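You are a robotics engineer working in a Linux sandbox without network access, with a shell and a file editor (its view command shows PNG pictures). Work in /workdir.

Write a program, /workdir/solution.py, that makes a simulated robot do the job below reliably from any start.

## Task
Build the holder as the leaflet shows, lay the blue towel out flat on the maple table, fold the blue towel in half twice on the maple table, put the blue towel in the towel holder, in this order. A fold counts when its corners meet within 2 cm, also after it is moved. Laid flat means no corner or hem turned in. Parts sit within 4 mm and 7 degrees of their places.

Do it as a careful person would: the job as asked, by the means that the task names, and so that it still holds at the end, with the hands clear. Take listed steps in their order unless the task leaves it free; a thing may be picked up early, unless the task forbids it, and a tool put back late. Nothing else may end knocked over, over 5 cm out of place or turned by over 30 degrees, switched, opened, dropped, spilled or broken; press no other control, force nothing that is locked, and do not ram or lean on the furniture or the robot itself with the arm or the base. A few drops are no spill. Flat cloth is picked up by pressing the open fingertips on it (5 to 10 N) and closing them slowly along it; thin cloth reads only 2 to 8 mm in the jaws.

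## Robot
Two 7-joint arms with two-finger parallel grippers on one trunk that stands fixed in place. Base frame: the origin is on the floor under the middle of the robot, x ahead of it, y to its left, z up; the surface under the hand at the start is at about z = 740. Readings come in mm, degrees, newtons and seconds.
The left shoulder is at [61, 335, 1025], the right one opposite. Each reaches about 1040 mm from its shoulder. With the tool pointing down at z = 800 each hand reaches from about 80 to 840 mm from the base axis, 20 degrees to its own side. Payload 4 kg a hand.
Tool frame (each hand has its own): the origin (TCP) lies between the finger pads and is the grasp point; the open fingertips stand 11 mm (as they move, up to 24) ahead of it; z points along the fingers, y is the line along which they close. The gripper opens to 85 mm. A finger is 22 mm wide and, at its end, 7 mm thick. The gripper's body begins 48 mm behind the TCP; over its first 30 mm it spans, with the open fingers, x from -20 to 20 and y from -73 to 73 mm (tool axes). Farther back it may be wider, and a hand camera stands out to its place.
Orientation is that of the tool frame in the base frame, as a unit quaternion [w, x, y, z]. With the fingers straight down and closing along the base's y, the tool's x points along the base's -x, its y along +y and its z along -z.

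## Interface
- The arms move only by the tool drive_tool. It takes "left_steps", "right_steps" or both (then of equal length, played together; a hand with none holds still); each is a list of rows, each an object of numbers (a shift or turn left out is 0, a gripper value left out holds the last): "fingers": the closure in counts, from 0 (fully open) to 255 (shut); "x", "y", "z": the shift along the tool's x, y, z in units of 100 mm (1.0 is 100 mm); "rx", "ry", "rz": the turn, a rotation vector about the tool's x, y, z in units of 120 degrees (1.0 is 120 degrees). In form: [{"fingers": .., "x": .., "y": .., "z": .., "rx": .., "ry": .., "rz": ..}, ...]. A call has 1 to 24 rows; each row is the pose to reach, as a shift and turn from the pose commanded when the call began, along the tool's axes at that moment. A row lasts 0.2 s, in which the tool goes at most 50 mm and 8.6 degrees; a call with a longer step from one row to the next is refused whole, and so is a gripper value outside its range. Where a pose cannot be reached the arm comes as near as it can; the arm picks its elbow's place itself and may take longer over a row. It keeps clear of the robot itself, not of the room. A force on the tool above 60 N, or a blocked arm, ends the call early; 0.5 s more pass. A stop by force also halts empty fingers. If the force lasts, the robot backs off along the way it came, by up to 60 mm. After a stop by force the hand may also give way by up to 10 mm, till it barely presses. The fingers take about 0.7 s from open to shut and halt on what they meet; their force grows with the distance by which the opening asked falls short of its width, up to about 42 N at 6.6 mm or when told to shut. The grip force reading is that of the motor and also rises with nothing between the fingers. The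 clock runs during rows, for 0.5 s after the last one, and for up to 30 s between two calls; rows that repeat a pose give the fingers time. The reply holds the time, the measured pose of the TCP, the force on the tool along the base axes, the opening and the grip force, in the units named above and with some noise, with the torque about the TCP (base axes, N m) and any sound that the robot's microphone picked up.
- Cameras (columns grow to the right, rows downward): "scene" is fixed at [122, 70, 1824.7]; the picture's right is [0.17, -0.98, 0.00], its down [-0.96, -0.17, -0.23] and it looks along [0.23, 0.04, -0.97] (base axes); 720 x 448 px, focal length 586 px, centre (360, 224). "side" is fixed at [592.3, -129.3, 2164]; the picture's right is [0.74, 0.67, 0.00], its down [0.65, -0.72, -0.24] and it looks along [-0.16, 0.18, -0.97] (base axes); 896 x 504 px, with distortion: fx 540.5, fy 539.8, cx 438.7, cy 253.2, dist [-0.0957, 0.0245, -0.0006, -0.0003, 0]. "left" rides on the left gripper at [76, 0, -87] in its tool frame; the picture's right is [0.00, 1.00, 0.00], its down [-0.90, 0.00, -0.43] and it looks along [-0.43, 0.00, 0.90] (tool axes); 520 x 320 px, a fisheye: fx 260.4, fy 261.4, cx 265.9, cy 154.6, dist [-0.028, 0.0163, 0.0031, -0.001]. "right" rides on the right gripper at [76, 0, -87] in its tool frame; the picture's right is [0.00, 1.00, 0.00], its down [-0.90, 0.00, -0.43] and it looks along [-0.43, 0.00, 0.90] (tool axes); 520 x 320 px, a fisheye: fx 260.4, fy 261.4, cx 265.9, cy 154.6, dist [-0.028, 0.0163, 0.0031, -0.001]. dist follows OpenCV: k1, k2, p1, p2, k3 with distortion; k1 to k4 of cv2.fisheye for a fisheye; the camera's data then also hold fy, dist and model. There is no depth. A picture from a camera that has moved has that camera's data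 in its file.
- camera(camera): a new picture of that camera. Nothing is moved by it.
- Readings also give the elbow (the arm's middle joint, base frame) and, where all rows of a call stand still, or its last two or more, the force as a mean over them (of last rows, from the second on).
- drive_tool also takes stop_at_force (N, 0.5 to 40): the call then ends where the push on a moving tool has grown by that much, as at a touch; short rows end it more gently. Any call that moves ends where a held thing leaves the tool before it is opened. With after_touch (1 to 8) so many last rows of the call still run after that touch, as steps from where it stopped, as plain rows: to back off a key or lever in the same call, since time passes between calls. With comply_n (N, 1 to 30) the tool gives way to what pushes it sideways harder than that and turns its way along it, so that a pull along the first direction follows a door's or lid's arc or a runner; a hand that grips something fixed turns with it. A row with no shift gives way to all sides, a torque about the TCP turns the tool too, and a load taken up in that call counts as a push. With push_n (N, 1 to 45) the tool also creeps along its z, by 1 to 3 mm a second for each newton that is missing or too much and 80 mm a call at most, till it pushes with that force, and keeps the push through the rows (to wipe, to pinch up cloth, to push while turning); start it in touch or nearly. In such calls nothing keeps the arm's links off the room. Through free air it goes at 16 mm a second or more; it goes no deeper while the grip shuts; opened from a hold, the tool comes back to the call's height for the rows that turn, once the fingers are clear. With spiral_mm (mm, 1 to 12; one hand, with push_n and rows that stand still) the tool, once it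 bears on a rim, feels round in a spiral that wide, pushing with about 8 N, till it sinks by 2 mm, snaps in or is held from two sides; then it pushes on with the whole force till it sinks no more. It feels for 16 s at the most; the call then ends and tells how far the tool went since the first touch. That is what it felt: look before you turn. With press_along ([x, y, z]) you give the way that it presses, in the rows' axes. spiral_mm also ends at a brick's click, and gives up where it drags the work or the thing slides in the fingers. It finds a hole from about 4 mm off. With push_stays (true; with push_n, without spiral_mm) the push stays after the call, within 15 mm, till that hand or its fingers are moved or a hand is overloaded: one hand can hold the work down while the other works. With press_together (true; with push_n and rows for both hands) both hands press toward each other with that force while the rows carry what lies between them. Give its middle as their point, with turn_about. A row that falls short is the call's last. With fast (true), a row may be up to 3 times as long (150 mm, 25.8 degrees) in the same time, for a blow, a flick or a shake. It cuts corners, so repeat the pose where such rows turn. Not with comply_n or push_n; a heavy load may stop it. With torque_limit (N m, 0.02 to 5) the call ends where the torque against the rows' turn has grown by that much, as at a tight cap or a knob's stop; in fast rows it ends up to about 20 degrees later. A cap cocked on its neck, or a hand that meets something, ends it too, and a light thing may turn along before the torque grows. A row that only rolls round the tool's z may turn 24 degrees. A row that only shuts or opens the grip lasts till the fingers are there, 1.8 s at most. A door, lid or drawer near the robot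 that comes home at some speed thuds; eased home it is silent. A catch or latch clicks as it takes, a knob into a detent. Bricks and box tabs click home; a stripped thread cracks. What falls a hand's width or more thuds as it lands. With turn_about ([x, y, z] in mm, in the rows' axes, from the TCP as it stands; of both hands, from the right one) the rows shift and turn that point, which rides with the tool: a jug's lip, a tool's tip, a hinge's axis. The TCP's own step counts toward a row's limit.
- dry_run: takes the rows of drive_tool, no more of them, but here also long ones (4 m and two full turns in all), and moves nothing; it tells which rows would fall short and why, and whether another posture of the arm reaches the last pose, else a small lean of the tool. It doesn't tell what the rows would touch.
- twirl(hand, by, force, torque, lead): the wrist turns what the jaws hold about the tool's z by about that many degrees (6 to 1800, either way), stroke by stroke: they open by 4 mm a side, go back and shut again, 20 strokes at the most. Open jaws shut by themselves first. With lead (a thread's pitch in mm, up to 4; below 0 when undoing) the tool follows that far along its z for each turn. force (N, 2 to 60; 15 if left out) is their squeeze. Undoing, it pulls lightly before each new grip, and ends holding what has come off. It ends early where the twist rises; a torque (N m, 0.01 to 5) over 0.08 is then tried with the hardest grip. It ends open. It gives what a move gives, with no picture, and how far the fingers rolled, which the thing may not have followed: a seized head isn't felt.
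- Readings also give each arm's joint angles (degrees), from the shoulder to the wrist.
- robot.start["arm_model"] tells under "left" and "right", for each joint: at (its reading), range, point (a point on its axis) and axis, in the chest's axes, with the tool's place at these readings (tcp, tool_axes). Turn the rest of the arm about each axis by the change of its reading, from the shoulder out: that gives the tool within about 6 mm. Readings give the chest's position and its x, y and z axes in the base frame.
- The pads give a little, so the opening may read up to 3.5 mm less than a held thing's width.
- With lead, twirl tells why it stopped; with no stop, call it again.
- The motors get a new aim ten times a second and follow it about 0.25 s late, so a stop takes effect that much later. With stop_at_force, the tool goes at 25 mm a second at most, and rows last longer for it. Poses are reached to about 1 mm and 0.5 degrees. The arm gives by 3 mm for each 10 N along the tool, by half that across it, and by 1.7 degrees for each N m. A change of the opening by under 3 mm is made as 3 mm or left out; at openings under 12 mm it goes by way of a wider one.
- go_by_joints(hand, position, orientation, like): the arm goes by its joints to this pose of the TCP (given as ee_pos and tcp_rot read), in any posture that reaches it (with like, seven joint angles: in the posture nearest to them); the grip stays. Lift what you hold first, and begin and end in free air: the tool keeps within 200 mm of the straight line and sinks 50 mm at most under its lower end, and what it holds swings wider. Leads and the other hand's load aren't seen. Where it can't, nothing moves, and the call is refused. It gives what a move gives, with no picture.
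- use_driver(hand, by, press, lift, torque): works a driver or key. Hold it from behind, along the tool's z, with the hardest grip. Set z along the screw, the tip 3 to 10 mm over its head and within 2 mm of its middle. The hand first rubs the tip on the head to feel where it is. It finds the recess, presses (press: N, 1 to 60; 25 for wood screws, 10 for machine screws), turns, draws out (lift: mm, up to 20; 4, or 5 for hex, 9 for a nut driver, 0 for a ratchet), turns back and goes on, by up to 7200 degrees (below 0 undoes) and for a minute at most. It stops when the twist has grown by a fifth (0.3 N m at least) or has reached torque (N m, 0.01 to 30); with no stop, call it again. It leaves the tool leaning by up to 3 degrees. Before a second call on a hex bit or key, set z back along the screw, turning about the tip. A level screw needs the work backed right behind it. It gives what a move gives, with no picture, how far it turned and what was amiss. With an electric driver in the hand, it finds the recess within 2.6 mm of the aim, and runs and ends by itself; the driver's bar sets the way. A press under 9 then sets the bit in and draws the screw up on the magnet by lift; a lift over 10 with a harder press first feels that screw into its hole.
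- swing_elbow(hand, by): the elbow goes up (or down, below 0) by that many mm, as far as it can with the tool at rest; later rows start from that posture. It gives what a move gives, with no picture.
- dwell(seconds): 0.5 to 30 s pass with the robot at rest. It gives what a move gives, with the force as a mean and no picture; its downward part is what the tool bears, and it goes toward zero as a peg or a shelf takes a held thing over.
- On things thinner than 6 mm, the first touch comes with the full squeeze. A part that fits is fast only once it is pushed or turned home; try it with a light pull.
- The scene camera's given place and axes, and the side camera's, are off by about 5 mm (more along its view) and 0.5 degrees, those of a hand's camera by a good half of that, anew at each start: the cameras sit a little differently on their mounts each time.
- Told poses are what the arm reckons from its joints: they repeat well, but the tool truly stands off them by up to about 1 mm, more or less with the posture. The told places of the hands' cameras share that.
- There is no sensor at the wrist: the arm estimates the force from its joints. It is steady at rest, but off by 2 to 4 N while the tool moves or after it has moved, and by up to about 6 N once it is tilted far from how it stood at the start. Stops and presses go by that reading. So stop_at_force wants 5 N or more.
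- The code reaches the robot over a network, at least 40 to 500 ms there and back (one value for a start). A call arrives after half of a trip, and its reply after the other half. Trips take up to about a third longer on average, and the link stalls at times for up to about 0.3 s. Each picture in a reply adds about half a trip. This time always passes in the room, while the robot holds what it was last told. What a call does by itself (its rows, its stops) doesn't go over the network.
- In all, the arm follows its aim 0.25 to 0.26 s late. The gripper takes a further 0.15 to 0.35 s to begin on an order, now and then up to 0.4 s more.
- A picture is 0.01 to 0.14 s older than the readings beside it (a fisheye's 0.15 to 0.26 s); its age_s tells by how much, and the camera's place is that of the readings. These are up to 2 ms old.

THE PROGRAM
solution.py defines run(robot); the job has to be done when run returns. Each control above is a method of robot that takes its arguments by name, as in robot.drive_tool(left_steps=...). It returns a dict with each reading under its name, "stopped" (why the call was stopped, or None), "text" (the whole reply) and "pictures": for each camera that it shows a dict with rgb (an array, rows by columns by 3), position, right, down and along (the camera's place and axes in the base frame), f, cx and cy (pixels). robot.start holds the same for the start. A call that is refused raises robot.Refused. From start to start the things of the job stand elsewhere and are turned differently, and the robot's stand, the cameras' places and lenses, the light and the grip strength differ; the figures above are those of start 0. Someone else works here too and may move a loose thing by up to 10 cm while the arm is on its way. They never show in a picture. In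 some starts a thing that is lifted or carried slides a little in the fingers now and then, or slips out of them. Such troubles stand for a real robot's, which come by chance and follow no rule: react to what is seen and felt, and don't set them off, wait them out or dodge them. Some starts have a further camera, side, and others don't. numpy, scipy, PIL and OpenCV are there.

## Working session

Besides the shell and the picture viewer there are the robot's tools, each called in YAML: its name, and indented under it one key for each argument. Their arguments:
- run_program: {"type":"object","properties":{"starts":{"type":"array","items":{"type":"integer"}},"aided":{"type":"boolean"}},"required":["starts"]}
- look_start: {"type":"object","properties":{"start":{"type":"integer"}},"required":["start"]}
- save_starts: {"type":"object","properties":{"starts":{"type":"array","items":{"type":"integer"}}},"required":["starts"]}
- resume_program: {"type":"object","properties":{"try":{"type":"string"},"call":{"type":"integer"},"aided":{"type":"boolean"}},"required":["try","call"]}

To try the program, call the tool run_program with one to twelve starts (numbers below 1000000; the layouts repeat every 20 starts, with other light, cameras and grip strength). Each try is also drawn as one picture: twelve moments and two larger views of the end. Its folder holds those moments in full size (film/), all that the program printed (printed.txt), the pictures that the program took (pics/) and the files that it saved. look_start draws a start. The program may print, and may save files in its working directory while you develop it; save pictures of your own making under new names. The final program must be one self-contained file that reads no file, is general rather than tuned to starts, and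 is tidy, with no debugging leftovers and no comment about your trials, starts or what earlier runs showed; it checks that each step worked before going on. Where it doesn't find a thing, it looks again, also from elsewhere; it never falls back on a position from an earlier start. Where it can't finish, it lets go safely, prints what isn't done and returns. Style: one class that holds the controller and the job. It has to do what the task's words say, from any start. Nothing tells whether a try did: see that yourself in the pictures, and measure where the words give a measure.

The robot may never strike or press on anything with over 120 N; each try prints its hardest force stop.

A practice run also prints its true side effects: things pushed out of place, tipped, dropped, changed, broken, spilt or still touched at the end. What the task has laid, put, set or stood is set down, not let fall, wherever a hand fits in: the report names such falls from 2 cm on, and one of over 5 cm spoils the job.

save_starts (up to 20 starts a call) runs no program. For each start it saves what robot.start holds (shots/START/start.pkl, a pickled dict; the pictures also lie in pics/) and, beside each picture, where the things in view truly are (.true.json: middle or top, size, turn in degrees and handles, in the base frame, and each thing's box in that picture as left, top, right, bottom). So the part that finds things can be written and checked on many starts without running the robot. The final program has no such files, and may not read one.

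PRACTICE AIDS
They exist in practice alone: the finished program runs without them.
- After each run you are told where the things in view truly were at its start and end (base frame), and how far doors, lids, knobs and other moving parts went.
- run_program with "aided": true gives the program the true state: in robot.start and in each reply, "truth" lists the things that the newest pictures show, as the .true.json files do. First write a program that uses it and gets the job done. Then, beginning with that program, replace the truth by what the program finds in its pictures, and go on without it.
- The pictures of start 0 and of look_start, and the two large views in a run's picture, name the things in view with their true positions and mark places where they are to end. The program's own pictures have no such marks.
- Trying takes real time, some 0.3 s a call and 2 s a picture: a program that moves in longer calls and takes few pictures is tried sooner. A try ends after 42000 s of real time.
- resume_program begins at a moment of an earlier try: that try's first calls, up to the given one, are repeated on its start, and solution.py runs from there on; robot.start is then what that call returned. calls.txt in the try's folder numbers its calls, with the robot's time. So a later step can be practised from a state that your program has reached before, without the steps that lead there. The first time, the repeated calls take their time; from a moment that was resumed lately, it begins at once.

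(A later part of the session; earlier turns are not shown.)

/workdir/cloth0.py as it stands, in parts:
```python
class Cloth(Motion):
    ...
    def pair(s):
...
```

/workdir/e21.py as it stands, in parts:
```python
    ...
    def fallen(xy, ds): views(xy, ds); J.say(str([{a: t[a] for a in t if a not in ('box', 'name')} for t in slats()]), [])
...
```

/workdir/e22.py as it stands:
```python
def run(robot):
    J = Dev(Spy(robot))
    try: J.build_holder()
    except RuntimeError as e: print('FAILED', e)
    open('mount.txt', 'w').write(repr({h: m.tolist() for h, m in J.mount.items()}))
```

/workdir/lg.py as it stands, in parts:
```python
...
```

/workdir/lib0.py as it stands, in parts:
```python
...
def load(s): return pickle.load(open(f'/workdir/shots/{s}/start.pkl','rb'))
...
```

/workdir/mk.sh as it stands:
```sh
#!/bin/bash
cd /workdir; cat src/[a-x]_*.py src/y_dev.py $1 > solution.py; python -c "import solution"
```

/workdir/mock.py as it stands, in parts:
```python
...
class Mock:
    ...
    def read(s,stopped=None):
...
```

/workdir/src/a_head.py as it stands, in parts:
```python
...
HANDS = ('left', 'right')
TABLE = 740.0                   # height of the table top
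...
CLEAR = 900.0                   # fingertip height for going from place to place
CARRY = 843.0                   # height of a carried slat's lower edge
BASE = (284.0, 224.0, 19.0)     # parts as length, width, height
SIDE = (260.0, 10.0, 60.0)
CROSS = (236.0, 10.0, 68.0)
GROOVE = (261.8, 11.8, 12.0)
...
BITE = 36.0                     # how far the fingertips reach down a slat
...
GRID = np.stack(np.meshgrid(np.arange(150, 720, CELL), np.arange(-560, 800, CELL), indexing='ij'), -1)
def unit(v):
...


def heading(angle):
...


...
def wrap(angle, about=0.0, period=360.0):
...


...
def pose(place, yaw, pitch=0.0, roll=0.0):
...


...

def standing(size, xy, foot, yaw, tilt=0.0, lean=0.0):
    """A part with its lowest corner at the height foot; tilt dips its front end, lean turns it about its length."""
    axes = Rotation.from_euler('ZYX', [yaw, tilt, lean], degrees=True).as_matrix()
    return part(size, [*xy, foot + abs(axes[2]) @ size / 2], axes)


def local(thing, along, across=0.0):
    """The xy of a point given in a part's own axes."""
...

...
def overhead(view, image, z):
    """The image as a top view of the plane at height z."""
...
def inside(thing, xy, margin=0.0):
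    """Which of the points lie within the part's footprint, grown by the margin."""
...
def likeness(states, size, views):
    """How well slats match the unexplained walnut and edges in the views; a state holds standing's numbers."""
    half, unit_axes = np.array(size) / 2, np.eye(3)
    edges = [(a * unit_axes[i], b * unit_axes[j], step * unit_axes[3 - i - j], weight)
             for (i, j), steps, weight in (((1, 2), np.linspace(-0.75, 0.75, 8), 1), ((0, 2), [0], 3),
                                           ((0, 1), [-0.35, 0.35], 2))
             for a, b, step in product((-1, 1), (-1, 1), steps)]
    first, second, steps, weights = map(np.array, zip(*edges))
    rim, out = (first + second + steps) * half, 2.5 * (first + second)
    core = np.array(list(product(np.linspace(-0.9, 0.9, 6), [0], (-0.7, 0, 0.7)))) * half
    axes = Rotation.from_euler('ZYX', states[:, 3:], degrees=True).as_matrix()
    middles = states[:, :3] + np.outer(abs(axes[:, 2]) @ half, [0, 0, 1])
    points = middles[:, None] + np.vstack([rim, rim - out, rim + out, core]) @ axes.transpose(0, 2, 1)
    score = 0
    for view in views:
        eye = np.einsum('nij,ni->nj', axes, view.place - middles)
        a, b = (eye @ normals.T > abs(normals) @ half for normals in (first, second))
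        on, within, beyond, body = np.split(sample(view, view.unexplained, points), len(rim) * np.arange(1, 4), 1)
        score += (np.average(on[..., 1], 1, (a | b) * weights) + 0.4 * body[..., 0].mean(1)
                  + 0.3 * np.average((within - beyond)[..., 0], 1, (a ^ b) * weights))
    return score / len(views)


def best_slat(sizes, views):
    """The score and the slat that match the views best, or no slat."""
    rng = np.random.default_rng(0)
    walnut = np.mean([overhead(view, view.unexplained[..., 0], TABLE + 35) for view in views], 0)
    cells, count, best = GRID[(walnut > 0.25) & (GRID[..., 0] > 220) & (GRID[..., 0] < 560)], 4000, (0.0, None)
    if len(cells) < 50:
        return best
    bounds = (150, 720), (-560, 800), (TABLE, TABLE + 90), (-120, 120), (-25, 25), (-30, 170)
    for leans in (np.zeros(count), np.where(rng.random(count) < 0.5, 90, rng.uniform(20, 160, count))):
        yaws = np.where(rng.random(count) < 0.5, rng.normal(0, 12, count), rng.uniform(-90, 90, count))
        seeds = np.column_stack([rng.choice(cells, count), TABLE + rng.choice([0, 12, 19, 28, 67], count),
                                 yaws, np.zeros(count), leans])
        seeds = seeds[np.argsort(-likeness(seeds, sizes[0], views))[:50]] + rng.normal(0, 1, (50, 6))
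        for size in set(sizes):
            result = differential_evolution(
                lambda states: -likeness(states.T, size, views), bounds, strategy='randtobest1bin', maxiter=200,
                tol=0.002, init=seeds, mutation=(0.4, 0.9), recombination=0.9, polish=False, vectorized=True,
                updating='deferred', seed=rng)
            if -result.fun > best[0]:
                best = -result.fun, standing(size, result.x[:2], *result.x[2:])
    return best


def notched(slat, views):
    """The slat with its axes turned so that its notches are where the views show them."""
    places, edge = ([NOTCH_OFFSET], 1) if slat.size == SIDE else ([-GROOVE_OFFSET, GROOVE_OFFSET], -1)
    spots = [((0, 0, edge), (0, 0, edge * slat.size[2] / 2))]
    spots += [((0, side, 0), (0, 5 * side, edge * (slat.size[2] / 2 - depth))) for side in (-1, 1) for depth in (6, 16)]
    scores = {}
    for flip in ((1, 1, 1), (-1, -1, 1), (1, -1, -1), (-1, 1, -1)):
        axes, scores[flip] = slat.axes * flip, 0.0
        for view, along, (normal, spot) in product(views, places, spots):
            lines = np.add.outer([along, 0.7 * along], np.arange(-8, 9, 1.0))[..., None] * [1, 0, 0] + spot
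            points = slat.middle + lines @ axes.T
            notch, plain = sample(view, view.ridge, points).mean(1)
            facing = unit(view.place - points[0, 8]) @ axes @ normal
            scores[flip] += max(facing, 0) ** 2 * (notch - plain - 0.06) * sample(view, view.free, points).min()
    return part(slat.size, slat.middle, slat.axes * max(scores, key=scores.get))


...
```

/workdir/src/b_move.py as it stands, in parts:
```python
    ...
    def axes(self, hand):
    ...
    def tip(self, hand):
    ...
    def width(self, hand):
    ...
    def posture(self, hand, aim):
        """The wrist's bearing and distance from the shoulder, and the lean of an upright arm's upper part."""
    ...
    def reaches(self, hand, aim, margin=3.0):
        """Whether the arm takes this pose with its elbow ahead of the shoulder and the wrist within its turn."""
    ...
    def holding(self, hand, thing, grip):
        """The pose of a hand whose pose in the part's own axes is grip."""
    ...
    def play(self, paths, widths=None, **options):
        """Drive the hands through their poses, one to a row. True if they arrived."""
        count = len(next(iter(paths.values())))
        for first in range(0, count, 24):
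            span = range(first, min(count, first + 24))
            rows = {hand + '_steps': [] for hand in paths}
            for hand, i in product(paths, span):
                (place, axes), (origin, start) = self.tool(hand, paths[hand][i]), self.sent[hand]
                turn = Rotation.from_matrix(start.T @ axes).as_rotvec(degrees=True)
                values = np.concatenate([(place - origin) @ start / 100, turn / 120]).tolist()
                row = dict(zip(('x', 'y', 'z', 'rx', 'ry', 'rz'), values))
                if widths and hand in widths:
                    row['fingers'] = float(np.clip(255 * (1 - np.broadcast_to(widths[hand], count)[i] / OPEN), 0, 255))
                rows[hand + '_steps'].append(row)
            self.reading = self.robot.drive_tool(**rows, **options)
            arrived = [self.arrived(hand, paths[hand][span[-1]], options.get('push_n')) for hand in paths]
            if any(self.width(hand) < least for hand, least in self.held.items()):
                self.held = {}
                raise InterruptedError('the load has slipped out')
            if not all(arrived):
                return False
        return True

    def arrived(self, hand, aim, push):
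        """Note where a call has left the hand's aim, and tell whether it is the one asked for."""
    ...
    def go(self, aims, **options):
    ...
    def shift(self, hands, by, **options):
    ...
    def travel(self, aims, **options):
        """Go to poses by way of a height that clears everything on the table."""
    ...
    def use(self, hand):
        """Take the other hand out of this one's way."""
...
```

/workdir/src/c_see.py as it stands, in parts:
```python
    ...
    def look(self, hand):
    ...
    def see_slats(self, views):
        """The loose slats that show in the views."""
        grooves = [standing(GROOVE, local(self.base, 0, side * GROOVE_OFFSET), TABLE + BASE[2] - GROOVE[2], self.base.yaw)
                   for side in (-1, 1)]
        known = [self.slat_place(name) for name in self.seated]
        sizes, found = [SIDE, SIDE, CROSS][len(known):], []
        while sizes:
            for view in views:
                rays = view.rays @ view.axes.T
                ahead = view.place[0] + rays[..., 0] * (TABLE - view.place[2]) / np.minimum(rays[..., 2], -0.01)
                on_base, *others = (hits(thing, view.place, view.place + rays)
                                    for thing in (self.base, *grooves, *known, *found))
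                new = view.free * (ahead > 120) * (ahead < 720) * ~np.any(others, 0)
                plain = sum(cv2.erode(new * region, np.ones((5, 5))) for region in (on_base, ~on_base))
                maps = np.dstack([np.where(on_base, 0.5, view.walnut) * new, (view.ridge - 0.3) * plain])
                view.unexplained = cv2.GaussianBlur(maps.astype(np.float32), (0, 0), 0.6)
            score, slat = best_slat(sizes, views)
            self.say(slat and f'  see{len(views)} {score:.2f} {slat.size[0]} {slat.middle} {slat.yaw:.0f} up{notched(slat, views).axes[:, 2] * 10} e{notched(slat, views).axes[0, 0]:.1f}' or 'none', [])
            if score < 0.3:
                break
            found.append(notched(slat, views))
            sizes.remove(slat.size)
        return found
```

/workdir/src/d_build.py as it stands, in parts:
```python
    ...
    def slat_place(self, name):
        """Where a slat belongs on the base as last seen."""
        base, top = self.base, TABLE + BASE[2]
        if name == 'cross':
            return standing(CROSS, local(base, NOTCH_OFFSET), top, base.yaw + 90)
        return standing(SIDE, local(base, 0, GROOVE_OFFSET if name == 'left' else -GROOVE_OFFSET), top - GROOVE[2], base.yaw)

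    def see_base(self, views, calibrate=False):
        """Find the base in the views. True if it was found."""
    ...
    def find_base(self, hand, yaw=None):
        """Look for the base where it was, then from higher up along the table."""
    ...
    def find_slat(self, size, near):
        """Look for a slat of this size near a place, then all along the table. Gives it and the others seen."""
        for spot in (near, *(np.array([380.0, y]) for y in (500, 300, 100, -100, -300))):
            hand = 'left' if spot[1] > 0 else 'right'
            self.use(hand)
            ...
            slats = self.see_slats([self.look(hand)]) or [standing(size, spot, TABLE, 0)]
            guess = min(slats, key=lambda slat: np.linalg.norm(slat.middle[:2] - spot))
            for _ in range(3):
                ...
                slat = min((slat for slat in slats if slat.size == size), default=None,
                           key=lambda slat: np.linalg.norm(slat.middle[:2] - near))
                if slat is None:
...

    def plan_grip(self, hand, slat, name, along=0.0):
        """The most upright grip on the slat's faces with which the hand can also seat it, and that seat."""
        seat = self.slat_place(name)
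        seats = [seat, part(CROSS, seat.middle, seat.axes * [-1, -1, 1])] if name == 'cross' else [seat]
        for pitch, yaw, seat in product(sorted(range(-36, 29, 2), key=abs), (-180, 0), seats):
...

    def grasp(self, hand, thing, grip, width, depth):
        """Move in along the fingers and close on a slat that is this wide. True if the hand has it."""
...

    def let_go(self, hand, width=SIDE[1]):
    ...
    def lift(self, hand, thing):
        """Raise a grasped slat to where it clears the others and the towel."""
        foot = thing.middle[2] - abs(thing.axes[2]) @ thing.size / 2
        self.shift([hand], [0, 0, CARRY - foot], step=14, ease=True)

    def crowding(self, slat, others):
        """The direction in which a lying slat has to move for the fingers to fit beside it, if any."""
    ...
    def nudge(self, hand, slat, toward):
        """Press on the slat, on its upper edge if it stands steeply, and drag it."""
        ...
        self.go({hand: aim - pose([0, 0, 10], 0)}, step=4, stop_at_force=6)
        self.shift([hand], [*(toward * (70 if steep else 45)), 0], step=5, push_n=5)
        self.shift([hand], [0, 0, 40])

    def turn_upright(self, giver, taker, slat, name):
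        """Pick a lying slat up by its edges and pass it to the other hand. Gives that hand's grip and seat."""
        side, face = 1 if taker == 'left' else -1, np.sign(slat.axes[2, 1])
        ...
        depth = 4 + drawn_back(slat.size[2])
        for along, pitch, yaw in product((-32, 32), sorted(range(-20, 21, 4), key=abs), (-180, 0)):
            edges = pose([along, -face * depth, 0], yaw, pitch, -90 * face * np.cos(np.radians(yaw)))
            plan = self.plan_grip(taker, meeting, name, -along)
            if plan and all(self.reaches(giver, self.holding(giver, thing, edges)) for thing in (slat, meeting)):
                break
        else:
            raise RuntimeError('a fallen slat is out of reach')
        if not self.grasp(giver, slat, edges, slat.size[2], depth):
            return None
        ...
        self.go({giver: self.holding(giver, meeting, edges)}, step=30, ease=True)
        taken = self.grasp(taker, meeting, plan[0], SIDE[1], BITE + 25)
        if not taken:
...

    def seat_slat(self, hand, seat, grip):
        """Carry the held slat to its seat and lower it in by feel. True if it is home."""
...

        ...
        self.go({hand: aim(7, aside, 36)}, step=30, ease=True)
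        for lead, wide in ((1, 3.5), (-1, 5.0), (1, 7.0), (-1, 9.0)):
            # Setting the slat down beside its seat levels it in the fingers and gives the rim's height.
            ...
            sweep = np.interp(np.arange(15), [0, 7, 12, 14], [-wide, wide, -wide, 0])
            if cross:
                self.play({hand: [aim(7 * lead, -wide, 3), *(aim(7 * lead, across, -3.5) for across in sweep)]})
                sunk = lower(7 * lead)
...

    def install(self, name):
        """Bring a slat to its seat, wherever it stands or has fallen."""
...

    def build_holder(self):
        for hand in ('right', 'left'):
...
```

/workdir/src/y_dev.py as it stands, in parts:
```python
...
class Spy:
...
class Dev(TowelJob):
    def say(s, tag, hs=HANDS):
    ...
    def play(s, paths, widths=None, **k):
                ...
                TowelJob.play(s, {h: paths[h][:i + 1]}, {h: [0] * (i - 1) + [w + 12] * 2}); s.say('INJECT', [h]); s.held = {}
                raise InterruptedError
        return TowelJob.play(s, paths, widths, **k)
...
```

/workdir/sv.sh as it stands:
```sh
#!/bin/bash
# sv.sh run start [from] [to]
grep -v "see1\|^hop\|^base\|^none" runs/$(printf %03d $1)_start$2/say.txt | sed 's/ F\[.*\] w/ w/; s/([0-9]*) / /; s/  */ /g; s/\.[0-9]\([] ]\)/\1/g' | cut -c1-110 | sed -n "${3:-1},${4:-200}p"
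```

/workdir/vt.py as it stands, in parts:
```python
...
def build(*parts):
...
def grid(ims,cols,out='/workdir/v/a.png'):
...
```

```bash
cd /workdir; python - <<'E'
s=open('src/a_head.py').read()
s=s.replace('''    rim, out = (first + second + steps) * half, 2.5 * (first + second)
''','''    rim, out = (first + second + steps) * half, 2.5 * (first + second)
    rounded = (second[:, 2] > 0) & ((first[:, 0] < 0) | (first[:, 0] > 0) & (size == CROSS))
    rim[rounded] -= 1.1 * out[rounded]
''')
a=s.index('def best_slat('); b=s.index('def notched(')
s=s[:a]+'''def evolve(seeds, size, views):
    """The score and the slat that evolve from these states."""
    seeds = seeds + np.random.default_rng(0).normal(0, 1.2, (50, 6))
    low, high = seeds.min(0) - [25, 25, 25, 10, 15, 25], seeds.max(0) + [25, 25, 25, 10, 15, 25]
    low[2] = TABLE
    result = differential_evolution(
        lambda states: -likeness(states.T, size, views), list(zip(low, high)), strategy='randtobest1bin', maxiter=200,
        tol=0.002, init=seeds, mutation=(0.4, 0.9), recombination=0.9, polish=False, vectorized=True,
        updating='deferred', seed=0)
    return -result.fun, standing(size, result.x[:2], *result.x[2:])


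def best_slat(sizes, views):
    """The score and the slat that match the views best."""
    rng, count, found = np.random.default_rng(0), 4000, []
    walnut = np.mean([overhead(view, view.unexplained[..., 0], TABLE + 35) for view in views], 0)
    cells = GRID[(walnut > 0.25) & (GRID[..., 0] > 220) & (GRID[..., 0] < 560)]
    if len(cells) < 50:
        return 0.0, None
    for leans in (np.zeros(count), np.where(rng.random(count) < 0.5, 90, rng.uniform(20, 160, count))):
        yaws = np.where(rng.random(count) < 0.5, rng.normal(0, 12, count), rng.uniform(-90, 90, count))
        seeds = np.column_stack([rng.choice(cells, count), TABLE + rng.choice([0, 12, 19, 28, 67], count),
                                 yaws, np.zeros(count), leans])
        seeds = seeds[np.argsort(-likeness(seeds, sizes[0], views))[:50]]
        found += [evolve(seeds, size, views) for size in set(sizes)]
    slat = notched(max(found, key=lambda pair: pair[0])[1], views)
    angles = Rotation.from_matrix(slat.axes).as_euler('ZYX', degrees=True)
    return evolve(np.array([*slat.middle[:2], foot(slat), *angles]), slat.size, views)


'''+s[b:]
s=s.replace("def standing(size, xy, foot, yaw","def standing(size, xy, bottom, yaw").replace("at the height foot; tilt","at the height bottom; tilt").replace("[*xy, foot + abs(axes[2]) @ size / 2], axes)\n","""[*xy, bottom + abs(axes[2]) @ size / 2], axes)


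def foot(thing):
    return thing.middle[2] - abs(thing.axes[2]) @ thing.size / 2
""")
open('src/a_head.py','w').write(s)

s=open('src/c_see.py').read()
s=s.replace('''                ahead = view.place[0] + rays[..., 0] * (TABLE - view.place[2]) / np.minimum(rays[..., 2], -0.01)
''','''                ground = view.place[:2] + rays[..., :2] * (TABLE - view.place[2]) / np.minimum(rays[..., 2:], -0.01)
''').replace("new = view.free * (ahead > 120) * (ahead < 720) * ~np.any(others, 0)","new = view.free * inside(table, ground) * ~np.any(others, 0)")
s=s.replace("        known = [self.slat_place(name) for name in self.seated]\n","        table = standing((600, 1270, 0), (420, self.base.middle[1] + 345), TABLE, 0)\n        known = [self.slat_place(name) for name in self.seated]\n")
s=s.replace("up{notched(slat, views).axes[:, 2] * 10} e{notched(slat, views).axes[0, 0]:.1f}","up{slat.axes[:, 2] * 10}").replace("found.append(notched(slat, views))","slat.score = score\n            found.append(slat)")
open('src/c_see.py','w').write(s)

s=open('src/d_build.py').read()
s=s.replace('''        """Where a slat belongs on the base as last seen."""''','''        """Where a slat belongs on the base as last seen."""''')
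s=s.replace("key=lambda slat: np.linalg.norm(slat.middle[:2] - near))","key=lambda slat: np.linalg.norm(slat.middle[:2] - near) - 400 * slat.score)")
s=s.replace("key=lambda slat: np.linalg.norm(slat.middle[:2] - spot))","key=lambda slat: np.linalg.norm(slat.middle[:2] - spot) + 300 * (slat.size != size) * (slat.middle[1] < 0))".replace(" + 300 * (slat.size != size) * (slat.middle[1] < 0)",""))
a=s.index('    def plan_grip'); b=s.index('    def grasp(')
s=s[:a]+'''    def stand(self, size):
        """Where on the base the left hand leaves a slat for the right one."""
        return standing(size, local(self.base, 0, 50), TABLE + BASE[2], self.base.yaw)

    def plan(self, hand, slat, name, along=0.0):
        """The most upright grip on the slat's faces with which the hand brings it to its seat, else to the stand."""
        seat = self.slat_place(name)
        goals = [(name, False)] + [(name, True)] * (name == 'cross') if (hand, name) != ('left', 'right') else []
        for goals in (goals, [('stand', False)] * (hand == 'left')):
            for pitch, yaw, (goal, turned) in product(sorted(range(-36, 29, 2), key=abs), (-180, 0), goals):
                plan = SimpleNamespace(grip=pose([along, 0, slat.size[2] / 2 - BITE], yaw, pitch), size=slat.size,
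                                       goal=goal, turned=turned)
                tilts = (-6, 6) if goal in HANDS else (0,)
                aims = [self.holding(hand, thing, plan.grip) + pose([0, 0, up], 0, tilt)
                        for thing, some in ((slat, (0,)), (self.target(plan), tilts))
                        for up, tilt in product((-5, max(0, CARRY - foot(thing))), some)]
                if all(self.reaches(hand, aim, 5) and abs(self.posture(hand, aim)[0] - 180 - aim[3]) < 162 for aim in aims):
                    return plan
        return None

    def target(self, plan):
        seat = self.stand(plan.size) if plan.goal == 'stand' else self.slat_place(plan.goal)
        return standing(seat.size, seat.middle[:2], foot(seat), seat.yaw + 180 * plan.turned)

'''.replace("        seat = self.slat_place(name)\n","")+s[b:]
s=s.replace('''        foot = thing.middle[2] - abs(thing.axes[2]) @ thing.size / 2
        self.shift([hand], [0, 0, CARRY - foot], step=14, ease=True)''','''        self.shift([hand], [0, 0, CARRY - foot(thing)], step=14, ease=True)''')
s=s.replace("step=5, push_n=5)","step=3, push_n=8 if steep else 12)")
s=s.replace("def turn_upright(self, giver, taker, slat, name):","def turn_upright(self, giver, taker, slat, name, end):").replace("Gives that hand's grip and seat.","Gives that hand's plan.")
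s=s.replace("product((-32, 32), sorted(range(-20","product((32 * end, -32 * end), sorted(range(-20").replace("plan = self.plan_grip(taker, meeting, name, -along)","plan = self.plan(taker, meeting, name, -along)").replace("meeting, plan[0], SIDE[1]","meeting, plan.grip, SIDE[1]")
a=s.index('    def seat_slat'); b=s.index('        for lead, wide in')
s=s[:a]+'''    def approach(self, hand, plan):
        """Carry the held slat to the base, and see where the base is now."""
        over = standing(plan.size, local(self.base, 45, 135), CARRY, self.target(plan).yaw)
        self.go({hand: self.holding(hand, over, plan.grip)}, step=35, ease=True, hold=1)
        if not self.see_base([self.look(hand)]):
            self.find_base(hand, self.at[hand][3])
        self.say(f'base {self.base.middle[:2]} {self.base.yaw:.2f}', [hand])

    def seat_slat(self, hand, plan):
        """Lower the held slat into its place by feel. True if it is there."""
        seat = self.target(plan)
        depth = rim = {'cross': 48.0, 'stand': 0.0}.get(plan.goal, GROOVE[2])

        def aim(along, across, height, tilt=0.0):
            xy = local(seat, along + seat.size[2] / 2 * np.sin(np.radians(tilt)), across)
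            return self.holding(hand, standing(seat.size, xy, foot(seat) + rim + height, seat.yaw, tilt), plan.grip)

        def lower(along, across=0.0, end=-depth - 3):
            """Come down at this offset till the slat bears, and tell how far under the rim that is."""
            self.go({hand: aim(along, across, end)}, step=4, stop_at_force=9)
            return aim(0, 0, 0)[2] - self.tip(hand)[2]

        def hop(sunk, along):
            self.play({hand: [self.at[hand] + pose([0, 0, 2], 0), aim(along, 0, 2 - sunk)]})
            return lower(along)

        if plan.goal == 'stand':
            self.go({hand: aim(0, 0, 30)}, step=30, ease=True)
            lower(0, 0, -12)
            return True
        aside = 17 * np.sign((self.base.middle - seat.middle)[:2] @ heading(seat.yaw + 90))
        self.go({hand: aim(7, aside, 30)}, step=30, ease=True)
'''+s[b:]
s=s.replace("            if cross:\n","            if plan.goal == 'cross':\n")
a=s.index('    def install'); b=s.index('    def build_holder')
s=s[:a]+'''    def pick_slat(self, name, slat, others, misses):
        """Take the slat as it stands or lies, or else move it to lie better. Gives the hand that has it and its plan."""
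        hand, other = ('left', 'right') if slat.middle[1] > 120 else ('right', 'left')
        on_base = inside(self.base, slat.middle[:2])
        away = self.crowding(slat, others + [self.slat_place(seated) for seated in self.seated])
        self.use(hand)
        if slat.axes[2, 2] > 0.96 and misses % 3 < 2:
            plan = self.plan(hand, slat, name)
            if not plan or not self.grasp(hand, slat, plan.grip, SIDE[1], BITE):
                return hand, None
            if on_base and slat.size == SIDE:
                self.shift([hand], [0, 0, TABLE + BASE[2] + 30 - foot(slat)], step=14, ease=True)
            else:
                self.lift(hand, slat)
                self.approach(hand, plan)
            return hand, plan
        if abs(slat.axes[2, 2]) < 0.6 and away is None and misses % 3 < 2:
            plan = self.turn_upright(hand, other, slat, name, (-1) ** misses)
            if plan:
                self.approach(other, plan)
            return other, plan
        rising = slat.axes[:2, 2] * np.sign(slat.axes[2, 2])
        if away is None and 0.1 < abs(slat.axes[2, 2]) < 0.98:
            away = -unit(rising)
        elif away is None:
            away = heading(wrap(slat.yaw, 0, 180) - 90 * np.sign(slat.middle[1] - self.base.middle[1] - 200))
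        self.nudge(hand, slat, away)
        return hand, None

    def install(self, name):
        """Bring a slat to its seat, wherever it stands or has fallen."""
        size, near, misses, passed = self.slat_place(name).size, np.array([380.0, 540.0]), 0, False
        for _ in range(16):
            if passed or inside(self.base, near, 40):
                self.find_base('right')
            slat, others = (self.stand(size), []) if passed else self.find_slat(size, near)
            misses = misses + 1 if np.linalg.norm(slat.middle[:2] - near) < 6 and not passed else 0
            near, passed = slat.middle[:2], False
            try:
                hand, plan = self.pick_slat(name, slat, others, misses)
                if plan:
                    there = self.seat_slat(hand, plan)
                    near, misses, passed = self.tip(hand)[:2], -1, plan.goal == 'stand'
                    self.let_go(hand)
                    if there and not passed:
                        return self.seated.append(name)
            except InterruptedError as slip:
                near, misses = slip.args[0], -1
                self.say('SLIPPED')
                for hand in HANDS:
                    if self.at[hand][2] < CLEAR:
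                        self.let_go(hand)
        raise RuntimeError('a slat did not go into its place')

'''+s[b:]
open('src/d_build.py','w').write(s)
s=open('src/b_move.py').read()
s=s.replace('''            if any(self.width(hand) < least for hand, least in self.held.items()):
                self.held = {}
                raise InterruptedError('the load has slipped out')
''','''            for hand, least in self.held.items():
                if self.width(hand) < least:
                    self.held = {}
                    raise InterruptedError(self.tip(hand)[:2])
''').replace('''to a row. True if they arrived."""''','''to a row. True if they arrived.

        A load that leaves its hand raises InterruptedError with the place where that happened.
        """''')
open('src/b_move.py','w').write(s)
s=open('src/y_dev.py').read()
s=s.replace("raise InterruptedError","raise InterruptedError(s.tip(h)[:2])")
open('src/y_dev.py','w').write(s)
E
sed -i 's/J = Dev(Spy(robot))$/J = Dev(Spy(robot)); J.inject = 3 * (type(robot).__name__ != "Mock")/' e22.py
./mk.sh e22.py; rm -f /tmp/mock/say.txt; (python mock.py 4 8 & python mock.py 13 15; wait); grep -c . /tmp/mock/say.txt
```

```text
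4 t 181 calls 83 pics 26
8 t 184 calls 84 pics 27
13 t 191 calls 88 pics 30
15 t 183 calls 84 pics 27
90
```

```bash
cd /workdir; cat > t11.py <<'E'
import sys; sys.argv=sys.argv[:1]
exec(open('/workdir/mock.py').read())
rng=np.random.default_rng(0); bad=0
for k in range(60):
    m=Mock(int(rng.integers(20))); J=S.Dev(S.Spy(m)); J.base=m.base; J.grip=lambda *a:None
    y=rng.uniform(m.base.middle[1]-60,m.base.middle[1]+800); name=rng.choice(['left','right','cross']); 
    slat=S.standing(S.CROSS if name=='cross' else S.SIDE,(rng.uniform(350,420),y),740,rng.normal(0,20)+180*rng.integers(2),0,rng.choice([-90,90])+rng.normal(0,12))
    def grasp(h,t,g,w,d):
        a=J.holding(h,t,g); J.travel({h:a}); 
        if k<4: print('  ',h,a.round())
        return True
    J.grasp=grasp; J.approach=lambda *a:None; J.travel({'left':S.pose([400,300,950],-180),'right':S.pose([400,-300,950],-180)})
    try:
        h,p=J.pick_slat(name,slat,[],0)
        if k<4 or not p or p.goal=='stand' and name!='right': print(k,name,slat.middle.round(),round(slat.yaw),h,p and (p.grip,p.goal,p.turned))
    except Exception as e: print(k,name,slat.middle.round(),round(slat.yaw),slat.axes[:,2].round(2),repr(e))
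E
python t11.py 2>&1 | cut -c1-170 | head -50
```

```text
   right [385.  46. 738.   2.   0.   4.]
   left [ 442.   94.  864. -340.   -0.  -45.]
0 right [353.  44. 747.] 2 left (array([ -32.,    0.,   -6., -180.,    0.,    0.]), 'stand', False)
   left [ 417.  336.  736. -205.   -0.   -0.]
   right [ 381.   12.  864. -200.    0.  -45.]
1 right [388. 349. 745.] -25 right (array([ -32.,    0.,   -6., -180.,    0.,    0.]), np.str_('right'), False)
   right [ 432. -241.  736.  -15.    0.   -4.]
   left [ 441.   24.  869. -340.   -0.  -45.]
2 cross [ 401. -232.  747.] -15 left (array([ -32.,    0.,   -2., -180.,    0.,    0.]), np.str_('cross'), True)
   right [380. 106. 738.  27.   0.   4.]
   left [ 442.    9.  864. -340.   -0.  -45.]
3 left [352.  91. 747.] 27 left (array([ -32.,    0.,   -6., -180.,    0.,    0.]), np.str_('left'), False)
6 right [415. 449. 754.] -150 [-0.5  0.8 -0.3] RuntimeError('a fallen slat is out of reach')
12 right [385. 505. 753.] -169 [-0.2  0.9  0.3] RuntimeError('a fallen slat is out of reach')
41 right [355. 469. 747.] 35 [-0.6  0.8 -0.1] RuntimeError('a fallen slat is out of reach')
```

```bash
cd /workdir; python - <<'E'
s=open('src/d_build.py').read()
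s=s.replace("            if plan and all(self.reaches(giver, self.holding(giver, thing, edges)) for thing in (slat, meeting)):","            if plan and all(self.reaches(giver, self.holding(giver, thing, edges), -35) for thing in (slat, meeting)):")
s=s.replace("            raise RuntimeError('a fallen slat is out of reach')\n","            return None\n")
open('src/d_build.py','w').write(s)
E
./mk.sh e22.py; python t11.py 2>&1 | cut -c1-170 | tail -n +13
```

```text
6 right [415. 449. 754.] -150 right None
12 right [385. 505. 753.] -169 right None
```

run_program:
  starts: [1,4,22,35,54,63]
  aided: true

```text
start 1: the program ran to its end; ended at 337 s after 196 calls; force stops 0; side effects: none; picture: runs/033_start1/film.png
truly, at the start (base frame, mm): towel holder middle [401.0, -213.0, 749.0], turned -108.0 degrees; side slat middle [402.0, 501.0, 782.0], turned -97.0 degrees; side slat middle [397.0, 461.0, 782.0], turned -97.0 degrees; cross slat middle [392.0, 422.0, 786.0], turned -97.0 degrees; blue towel middle [382.0, 136.0, 761.0], its own corners [[458.0, 46.0, 741.0], [402.0, 133.0, 741.0], [352.0, 297.0, 741.0], [470.0, 141.0, 741.0]], 27% lying open; maple table top [585.0, 120.0, 740.0], turned -90.0 degrees; towel holder top [384.0, -208.0, 759.0], turned -108.0 degrees; slat board middle [397.0, 461.0, 754.0], turned -97.0 degrees; towel holder leaflet middle [716.0, 137.0, 873.0], turned -93.0 degrees
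truly, at the end (base frame, mm): towel holder middle [402.0, -212.0, 749.0], turned -107.0 degrees; side slat middle [383.0, -306.0, 764.0], turned -158.0 degrees; side slat middle [397.0, 461.0, 782.0], turned -97.0 degrees; cross slat middle [392.0, 422.0, 786.0], turned -97.0 degrees; blue towel middle [379.0, 133.0, 754.0], its own corners [[457.0, 44.0, 742.0], [411.0, 135.0, 742.0], [348.0, 294.0, 741.0], [477.0, 131.0, 741.0]], 28% lying open; maple table top [585.0, 120.0, 740.0], turned -90.0 degrees; towel holder top [385.0, -206.0, 759.0], turned -107.0 degrees; slat board middle [397.0, 461.0, 754.0], turned -97.0 degrees; towel holder leaflet middle [716.0, 137.0, 873.0], turned -93.0 degrees
FAILED the base of the holder was not found

start 4: the program ran to its end; ended at 592 s after 340 calls; force stops 0; side effects: none; picture: runs/033_start4/film.png
truly, at the start (base frame, mm): towel holder middle [399.0, -226.0, 749.0], turned -64.0 degrees; side slat middle [366.0, 507.0, 782.0], turned -88.0 degrees; side slat middle [367.0, 467.0, 782.0], turned -88.0 degrees; cross slat middle [369.0, 427.0, 786.0], turned -88.0 degrees; blue towel middle [382.0, 136.0, 761.0], its own corners [[458.0, 46.0, 741.0], [402.0, 133.0, 741.0], [352.0, 297.0, 741.0], [470.0, 141.0, 741.0]], 27% lying open; maple table top [585.0, 120.0, 740.0], turned -90.0 degrees; towel holder top [383.0, -234.0, 759.0], turned -64.0 degrees; slat board middle [367.0, 467.0, 754.0], turned -88.0 degrees; towel holder leaflet middle [693.0, 120.0, 873.0], turned -90.0 degrees
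truly, at the end (base frame, mm): towel holder middle [399.0, -226.0, 749.0], turned -64.0 degrees; side slat middle [441.0, -314.0, 783.0], turned -64.0 degrees; side slat middle [370.0, 452.0, 782.0], turned -88.0 degrees; cross slat middle [369.0, 429.0, 786.0], turned -88.0 degrees; blue towel middle [382.0, 136.0, 761.0], its own corners [[458.0, 46.0, 741.0], [402.0, 133.0, 741.0], [352.0, 297.0, 741.0], [470.0, 141.0, 741.0]], 27% lying open; maple table top [585.0, 120.0, 740.0], turned -90.0 degrees; towel holder top [383.0, -234.0, 759.0], turned -64.0 degrees; slat board middle [367.0, 468.0, 754.0], turned -88.0 degrees
FAILED a slat did not go into its place

start 22: the program ran to its end; ended at 278 s after 159 calls; force stops 0; side effects: none; picture: runs/033_start22/film.png
truly, at the start (base frame, mm): towel holder middle [371.0, -204.0, 749.0], turned -99.0 degrees; side slat middle [383.0, 508.0, 782.0], turned -76.0 degrees; side slat middle [392.0, 469.0, 782.0], turned -76.0 degrees; cross slat middle [402.0, 430.0, 786.0], turned -76.0 degrees; blue towel middle [382.0, 136.0, 761.0], its own corners [[458.0, 46.0, 741.0], [402.0, 133.0, 741.0], [352.0, 297.0, 741.0], [470.0, 141.0, 741.0]], 27% lying open; maple table top [585.0, 120.0, 740.0], turned -90.0 degrees; towel holder top [353.0, -201.0, 759.0], turned -99.0 degrees; slat board middle [392.0, 469.0, 754.0], turned -76.0 degrees; towel holder leaflet middle [717.0, 127.0, 873.0], turned -93.0 degrees
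truly, at the end (base frame, mm): towel holder middle [372.0, -204.0, 749.0], turned -99.0 degrees; side slat middle [356.0, -301.0, 777.0], turned -99.0 degrees; side slat middle [388.0, -107.0, 777.0], turned -99.0 degrees; cross slat middle [481.0, -223.0, 793.0], turned 171.0 degrees; blue towel middle [382.0, 136.0, 761.0], its own corners [[458.0, 46.0, 741.0], [402.0, 133.0, 741.0], [352.0, 297.0, 741.0], [470.0, 141.0, 741.0]], 27% lying open; maple table top [585.0, 120.0, 740.0], turned -90.0 degrees; towel holder top [354.0, -201.0, 759.0], turned -99.0 degrees; towel holder leaflet middle [717.0, 127.0, 873.0], turned -93.0 degrees

start 35: the program ran to its end; ended at 316 s after 183 calls; force stops 0; side effects: none; picture: runs/033_start35/film.png
truly, at the start (base frame, mm): towel holder middle [367.0, -256.0, 749.0], turned -93.0 degrees; side slat middle [417.0, 450.0, 782.0], turned -102.0 degrees; side slat middle [409.0, 411.0, 782.0], turned -102.0 degrees; cross slat middle [401.0, 372.0, 786.0], turned -102.0 degrees; blue towel middle [382.0, 86.0, 761.0], its own corners [[458.0, -4.0, 741.0], [402.0, 83.0, 741.0], [352.0, 247.0, 741.0], [470.0, 91.0, 741.0]], 27% lying open; maple table top [585.0, 70.0, 740.0], turned -90.0 degrees; towel holder top [349.0, -256.0, 759.0], turned -93.0 degrees; slat board middle [409.0, 411.0, 754.0], turned -102.0 degrees; towel holder leaflet middle [714.0, 58.0, 873.0], turned -87.0 degrees
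truly, at the end (base frame, mm): towel holder middle [368.0, -256.0, 749.0], turned -93.0 degrees; side slat middle [363.0, -354.0, 777.0], turned -93.0 degrees; side slat middle [373.0, -158.0, 777.0], turned -93.0 degrees; cross slat middle [477.0, -262.0, 793.0], turned 177.0 degrees; blue towel middle [382.0, 86.0, 761.0], its own corners [[458.0, -4.0, 741.0], [402.0, 83.0, 741.0], [352.0, 247.0, 741.0], [470.0, 91.0, 741.0]], 27% lying open; maple table top [585.0, 70.0, 740.0], turned -90.0 degrees; towel holder top [350.0, -255.0, 759.0], turned -93.0 degrees; towel holder leaflet middle [714.0, 58.0, 873.0], turned -87.0 degrees

start 54: the program ran to its end; ended at 279 s after 142 calls; force stops 0; side effects: none; picture: runs/033_start54/film.png
truly, at the start (base frame, mm): towel holder middle [355.0, -202.0, 749.0], turned -91.0 degrees; side slat middle [362.0, 506.0, 782.0], turned -94.0 degrees; side slat middle [359.0, 466.0, 782.0], turned -94.0 degrees; cross slat middle [356.0, 426.0, 786.0], turned -94.0 degrees; blue towel middle [382.0, 136.0, 761.0], its own corners [[458.0, 46.0, 741.0], [402.0, 133.0, 741.0], [352.0, 297.0, 741.0], [470.0, 141.0, 741.0]], 27% lying open; maple table top [585.0, 120.0, 740.0], turned -90.0 degrees; towel holder top [337.0, -202.0, 759.0], turned -91.0 degrees; slat board middle [359.0, 466.0, 754.0], turned -94.0 degrees; towel holder leaflet middle [688.0, 108.0, 873.0], turned -99.0 degrees
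truly, at the end (base frame, mm): towel holder middle [355.0, -202.0, 749.0], turned -91.0 degrees; side slat middle [354.0, -300.0, 777.0], turned -91.0 degrees; side slat middle [359.0, 466.0, 782.0], turned -94.0 degrees; cross slat middle [356.0, 426.0, 786.0], turned -94.0 degrees; blue towel middle [382.0, 136.0, 761.0], its own corners [[459.0, 46.0, 741.0], [402.0, 133.0, 741.0], [352.0, 297.0, 741.0], [471.0, 140.0, 741.0]], 27% lying open; maple table top [585.0, 120.0, 740.0], turned -90.0 degrees; towel holder top [337.0, -202.0, 759.0], turned -91.0 degrees; slat board middle [359.0, 466.0, 754.0], turned -94.0 degrees
FAILED a hand could not get to its place

start 63: the program ran to its end; ended at 202 s after 98 calls; force stops 0; side effects: none; picture: runs/033_start63/film.png
truly, at the start (base frame, mm): towel holder middle [382.0, -221.0, 749.0], turned -105.0 degrees; side slat middle [395.0, 502.0, 782.0], turned -90.0 degrees; side slat middle [395.0, 462.0, 782.0], turned -90.0 degrees; cross slat middle [396.0, 422.0, 786.0], turned -90.0 degrees; blue towel middle [382.0, 136.0, 761.0], its own corners [[458.0, 46.0, 741.0], [402.0, 133.0, 741.0], [352.0, 297.0, 741.0], [470.0, 141.0, 741.0]], 27% lying open; maple table top [585.0, 120.0, 740.0], turned -90.0 degrees; towel holder top [364.0, -216.0, 759.0], turned -105.0 degrees; slat board middle [395.0, 462.0, 754.0], turned -90.0 degrees; towel holder leaflet middle [701.0, 96.0, 873.0], turned -98.0 degrees
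truly, at the end (base frame, mm): towel holder middle [384.0, -221.0, 749.0], turned -105.0 degrees; side slat middle [359.0, -316.0, 777.0], turned -105.0 degrees; side slat middle [401.0, -124.0, 783.0], turned -105.0 degrees; cross slat middle [396.0, 423.0, 786.0], turned -90.0 degrees; blue towel middle [382.0, 136.0, 761.0], its own corners [[458.0, 46.0, 741.0], [402.0, 133.0, 741.0], [352.0, 297.0, 741.0], [470.0, 141.0, 741.0]], 27% lying open; maple table top [585.0, 120.0, 740.0], turned -90.0 degrees; towel holder top [366.0, -216.0, 759.0], turned -105.0 degrees; slat board middle [395.0, 463.0, 754.0], turned -90.0 degrees; towel holder leaflet middle [701.0, 96.0, 873.0], turned -98.0 degrees
FAILED the base of the holder was not found
```

```bash
cd /workdir; for s in 1 54 63; do echo == $s; ./sv.sh 33 $s | grep -v "see3 0.2" | cut -c1-80 | tail -28; done
```

```text
== 1
 see3 0.91 236 [391 420 783] 173 up[-0. -0 10. ] #33 t57 
 see3 0.81 260 [397. 460 780] -7 up[-0. -0. 10.] #33 t57 
INJECT #39 t73 l: [466 34 866] w22.0
SLIPPED #39 t73 l: [466 34 866] w85.2
 see3 1.28 260 [449 29 749] -13 up[-2 -9 -1] #50 t87 
rim 11 #80 t163 stopped r: [ 383 -292 782] w9.9
INJECT #82 t168 r: [ 365. -306 792] w22.0
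SLIPPED #82 t168 l: [342 559 958] w22.0
 see3 0.62 260 [ 365 -303 782] -17 up[ 0 -0 10. ] #97 t186 
 see3 0.37 236 [ 378 -245 799] -16 up[-3. -8 3] #97 t186 
rim 11 #104 t202 stopped r: [ 384 -291 782] w9.9
swept -0 #107 t209 stopped r: [ 375 -308. 782] w9.9
rim 10 #110 t212 stopped r: [ 371 -287 781] w9.9
INJECT #112 t215 r: [ 383 -311 791] w22.0
SLIPPED #112 t215 l: [342 559 958] w22.0
 see3 0.54 260 [ 380 -317 777. ] 163 up[ -0. -0 -10. ] #126 t231 
 see3 0.39 236 [ 393 -254 800] 163 up[-2 -9 2] #126 t231 
 see3 0.37 236 [ 357 -280. 756. ] 163 up[2 9 0] #143 t258 
 see3 0.35 260 [ 406 -213 776] -17 up[ 2 9 -2] #143 t258 
 see3 0.37 260 [ 382 -278 778] -16 up[2 9 1] #150 t268 
 see3 0.35 260 [ 400 -219 778] 164 up[2 9 1] #150 t268 
 see3 0.31 236 [ 434 -164 764] -16 up[ 2 9 -2] #150 t268 
 see3 0.37 260 [ 400 -212 776] -16 up[ 2 9 -2] #157 t277 
 see3 0.45 260 [ 382 -276 783] -16 up[2 9 0] #157 t277 
 see3 0.17 236 [ 393 -237 803] 164 up[-2 -8 3] #157 t277 
 see3 0.39 260 [ 381 -276 779. ] 165 up[-2 -9 2] #175 t304 
 see3 0.38 236 [ 412 -210 800] 163 up[-2 -9 2] #175 t304 
 see3 0.19 260 [ 389 -243. 782] -16 up[-2 -9 -0] #175 t304 
== 54
 see3 0.84 260 [361. 506 781] -4 up[-0 -0 10. ] #34 t66 
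 see3 0.82 260 [358 467 781] -4 up[-0 -0 10. ] #34 t66 
 see3 0.80 236 [355 426 784] 176 up[-0 -0. 10. ] #34 t66 
INJECT #42 t87 l: [ 355 -150 813] w22.4
SLIPPED #42 t87 l: [ 355 -150 813] w85.2
 see3 0.58 260 [ 359 -143 788] 0 up[ 0. -0 10. ] #57 t110 
 see3 0.36 236 [ 360 -199 801] -0 up[0 9 2] #57 t110 
INJECT #63 t125 r: [ 361 -274 813. ] w22.4
SLIPPED #63 t125 l: [342 559 959. ] w22.4
 see3 0.57 260 [ 362 -291 762] -0 up[ -0 -10. -0] #81 t146 
 see3 0.35 236 [ 354 -206 802] -3 up[ 0 9 -1] #81 t146 
INJECT #87 t162 r: [ 384 -106 853. ] w72.4
SLIPPED #87 t162 l: [342 559 959] w72.4
 see3 0.67 260 [392 -86 761] -93 up[-10. 0 -0] #100 t179 
 see3 0.31 236 [ 369 -255. 776. ] -1 up[-0 -8 4] #100 t179 
rim 12 #130 t259 stopped r: [ 362 -284. 783] w10.0
swept 12 #133 t266 stopped r: [ 356 -300 770] w10.0
== 63
 see3 1.04 260 [393 503. 781] 1 up[-0. -0 10. ] #33 t66 
 see3 0.89 236 [394 423 784] 1 up[-0 -0 10. ] #33 t66 
 see3 0.77 260 [394 462 782. ] 1 up[ 0. -0 10. ] #33 t66 
rim 12 #55 t118 stopped r: [ 368 -299 783] w10.0
swept 12 #58 t125 r: [ 358 -315 771] w10.0
 see3 1.04 260 [394 463 781] 1 up[ 0 -0 10. ] #71 t145 
 see3 0.92 236 [394 422 784] 1 up[-0 -0 10. ] #71 t145 
rim 10 #80 t169 stopped l: [ 411 -143 781] w10.0
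INJECT #82 t174 l: [ 399 -127 791] w22.0
SLIPPED #82 t174 l: [ 399 -127 791] w24.0
```

```bash
cd /workdir; ls runs/033_start1/*.pkl | sed 's/.*\/p//; s/.pkl//' | tr '\n' ' '; cat > t10.py <<'E'
from vt import *
ns=build('a_head','b_move','c_see'); globals().update(ns)
ims=[]
for run,st,n in eval(sys.argv[1]):
    f=glob.glob(f'runs/{run:03d}_start{st}/p{n:03d}*.pkl')[0]; c=pickle.load(open(f,'rb')); ims.append(c['rgb'][...,::-1])
grid(ims,3)
E
python t10.py "[(33,1,n) for n in (33,34,35,38,39,40)]"; python lg.py 33 54 134 142 left right | sed 's/[a-z]* joints allow[^]]*\]//g' | cut -c1-330
```

```text
001_right_findbase 002_right_findbase 003_right_calibrate 004_right_calibrate 005_right_calibrate 006_right_calibrate 007_left_findbase 008_left_calibrate 009_left_calibrate 010_left_calibrate 011_left_calibrate 012_left_findslat 013_left_inspect 014_left_inspect 015_left_inspect 016_left_findslat 017_left_inspect 018_left_inspect 019_left_inspect 020_left_approach 021_right_findbase 022_right_findbase 023_right_findslat 024_right_inspect 025_right_inspect 026_right_inspect 027_right_findbase 028_right_findslat 029_right_inspect 030_right_inspect 031_right_inspect 032_right_findbase 033_right_findslat 034_right_inspect 035_right_inspect 036_right_inspect 037_right_inspect 038_right_inspect 039_right_inspect 040_right_inspect 041_right_inspect 042_right_inspect 043_right_findbase 044_right_findslat 045_right_inspect 046_right_inspect 047_right_inspect 048_right_findbase 049_right_findbase 050_right_findbase 051_right_findbase 052_right_findbase 053_right_findbase 054_right_findbase 134  267.9 l[338,560,961] -180,0,-0 F[1,-3,0] w24.4 r[356,-301,771] 179,3,0 F[2,1,0] w24.4 
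135  269.9 l[338,560,961] -180,0,-0 F[2,-3,0] w24.4 r[359,-300,832] 179,3,0 F[0,2,0] w24.4 
136  271.0 l[338,560,961] -180,0,-0 F[0,-2,0] w24.4 r[359,-299,900] 179,3,0 F[1,2,1] w24.4 
137  272.9 l[338,560,961] -180,0,-0 F[2,-1,2] w24.4 r[341,-559,962] 180,0,0 F[1,0,0] w24.4 
138  274.8 l[442,540,1030] -180,-7,-0 F[1,-2,0] w85.2 r[341,-558,961] 180,0,0 F[1,1,1] w24.4 
140  277.0 l[422,504,1004] -163,-12,-0 F[2,-3,2] w85.2 r[341,-558,961] 180,0,0 F[1,1,1] w24.4 left hand out of reach, approached as far as the arm can: row 3 (row 3: joint 5, 7 at its end (1 is at the shoulder); short by 19. 
141  277.9 l[423,504,1004] -163,-12,-0 F[2,-3,2] w85.2 r[341,-558,961] 180,0,0 F[1,1,1] w24.4 left hand out of reach, approached as far as the arm can: row 1 (row 1: joint 5, 7 at its end (1 is at the shoulder); short by 23. 
142  278.8 l[423,504,1004] -163,-12,-0 F[3,-3,2] w85.2 r[341,-558,961] 180,0,0 F[1,1,1] w24.4 left hand out of reach, approached as far as the arm can: row 1 (row 1: joint 5, 7 at its end (1 is at the shoulder); short by 23. 
```

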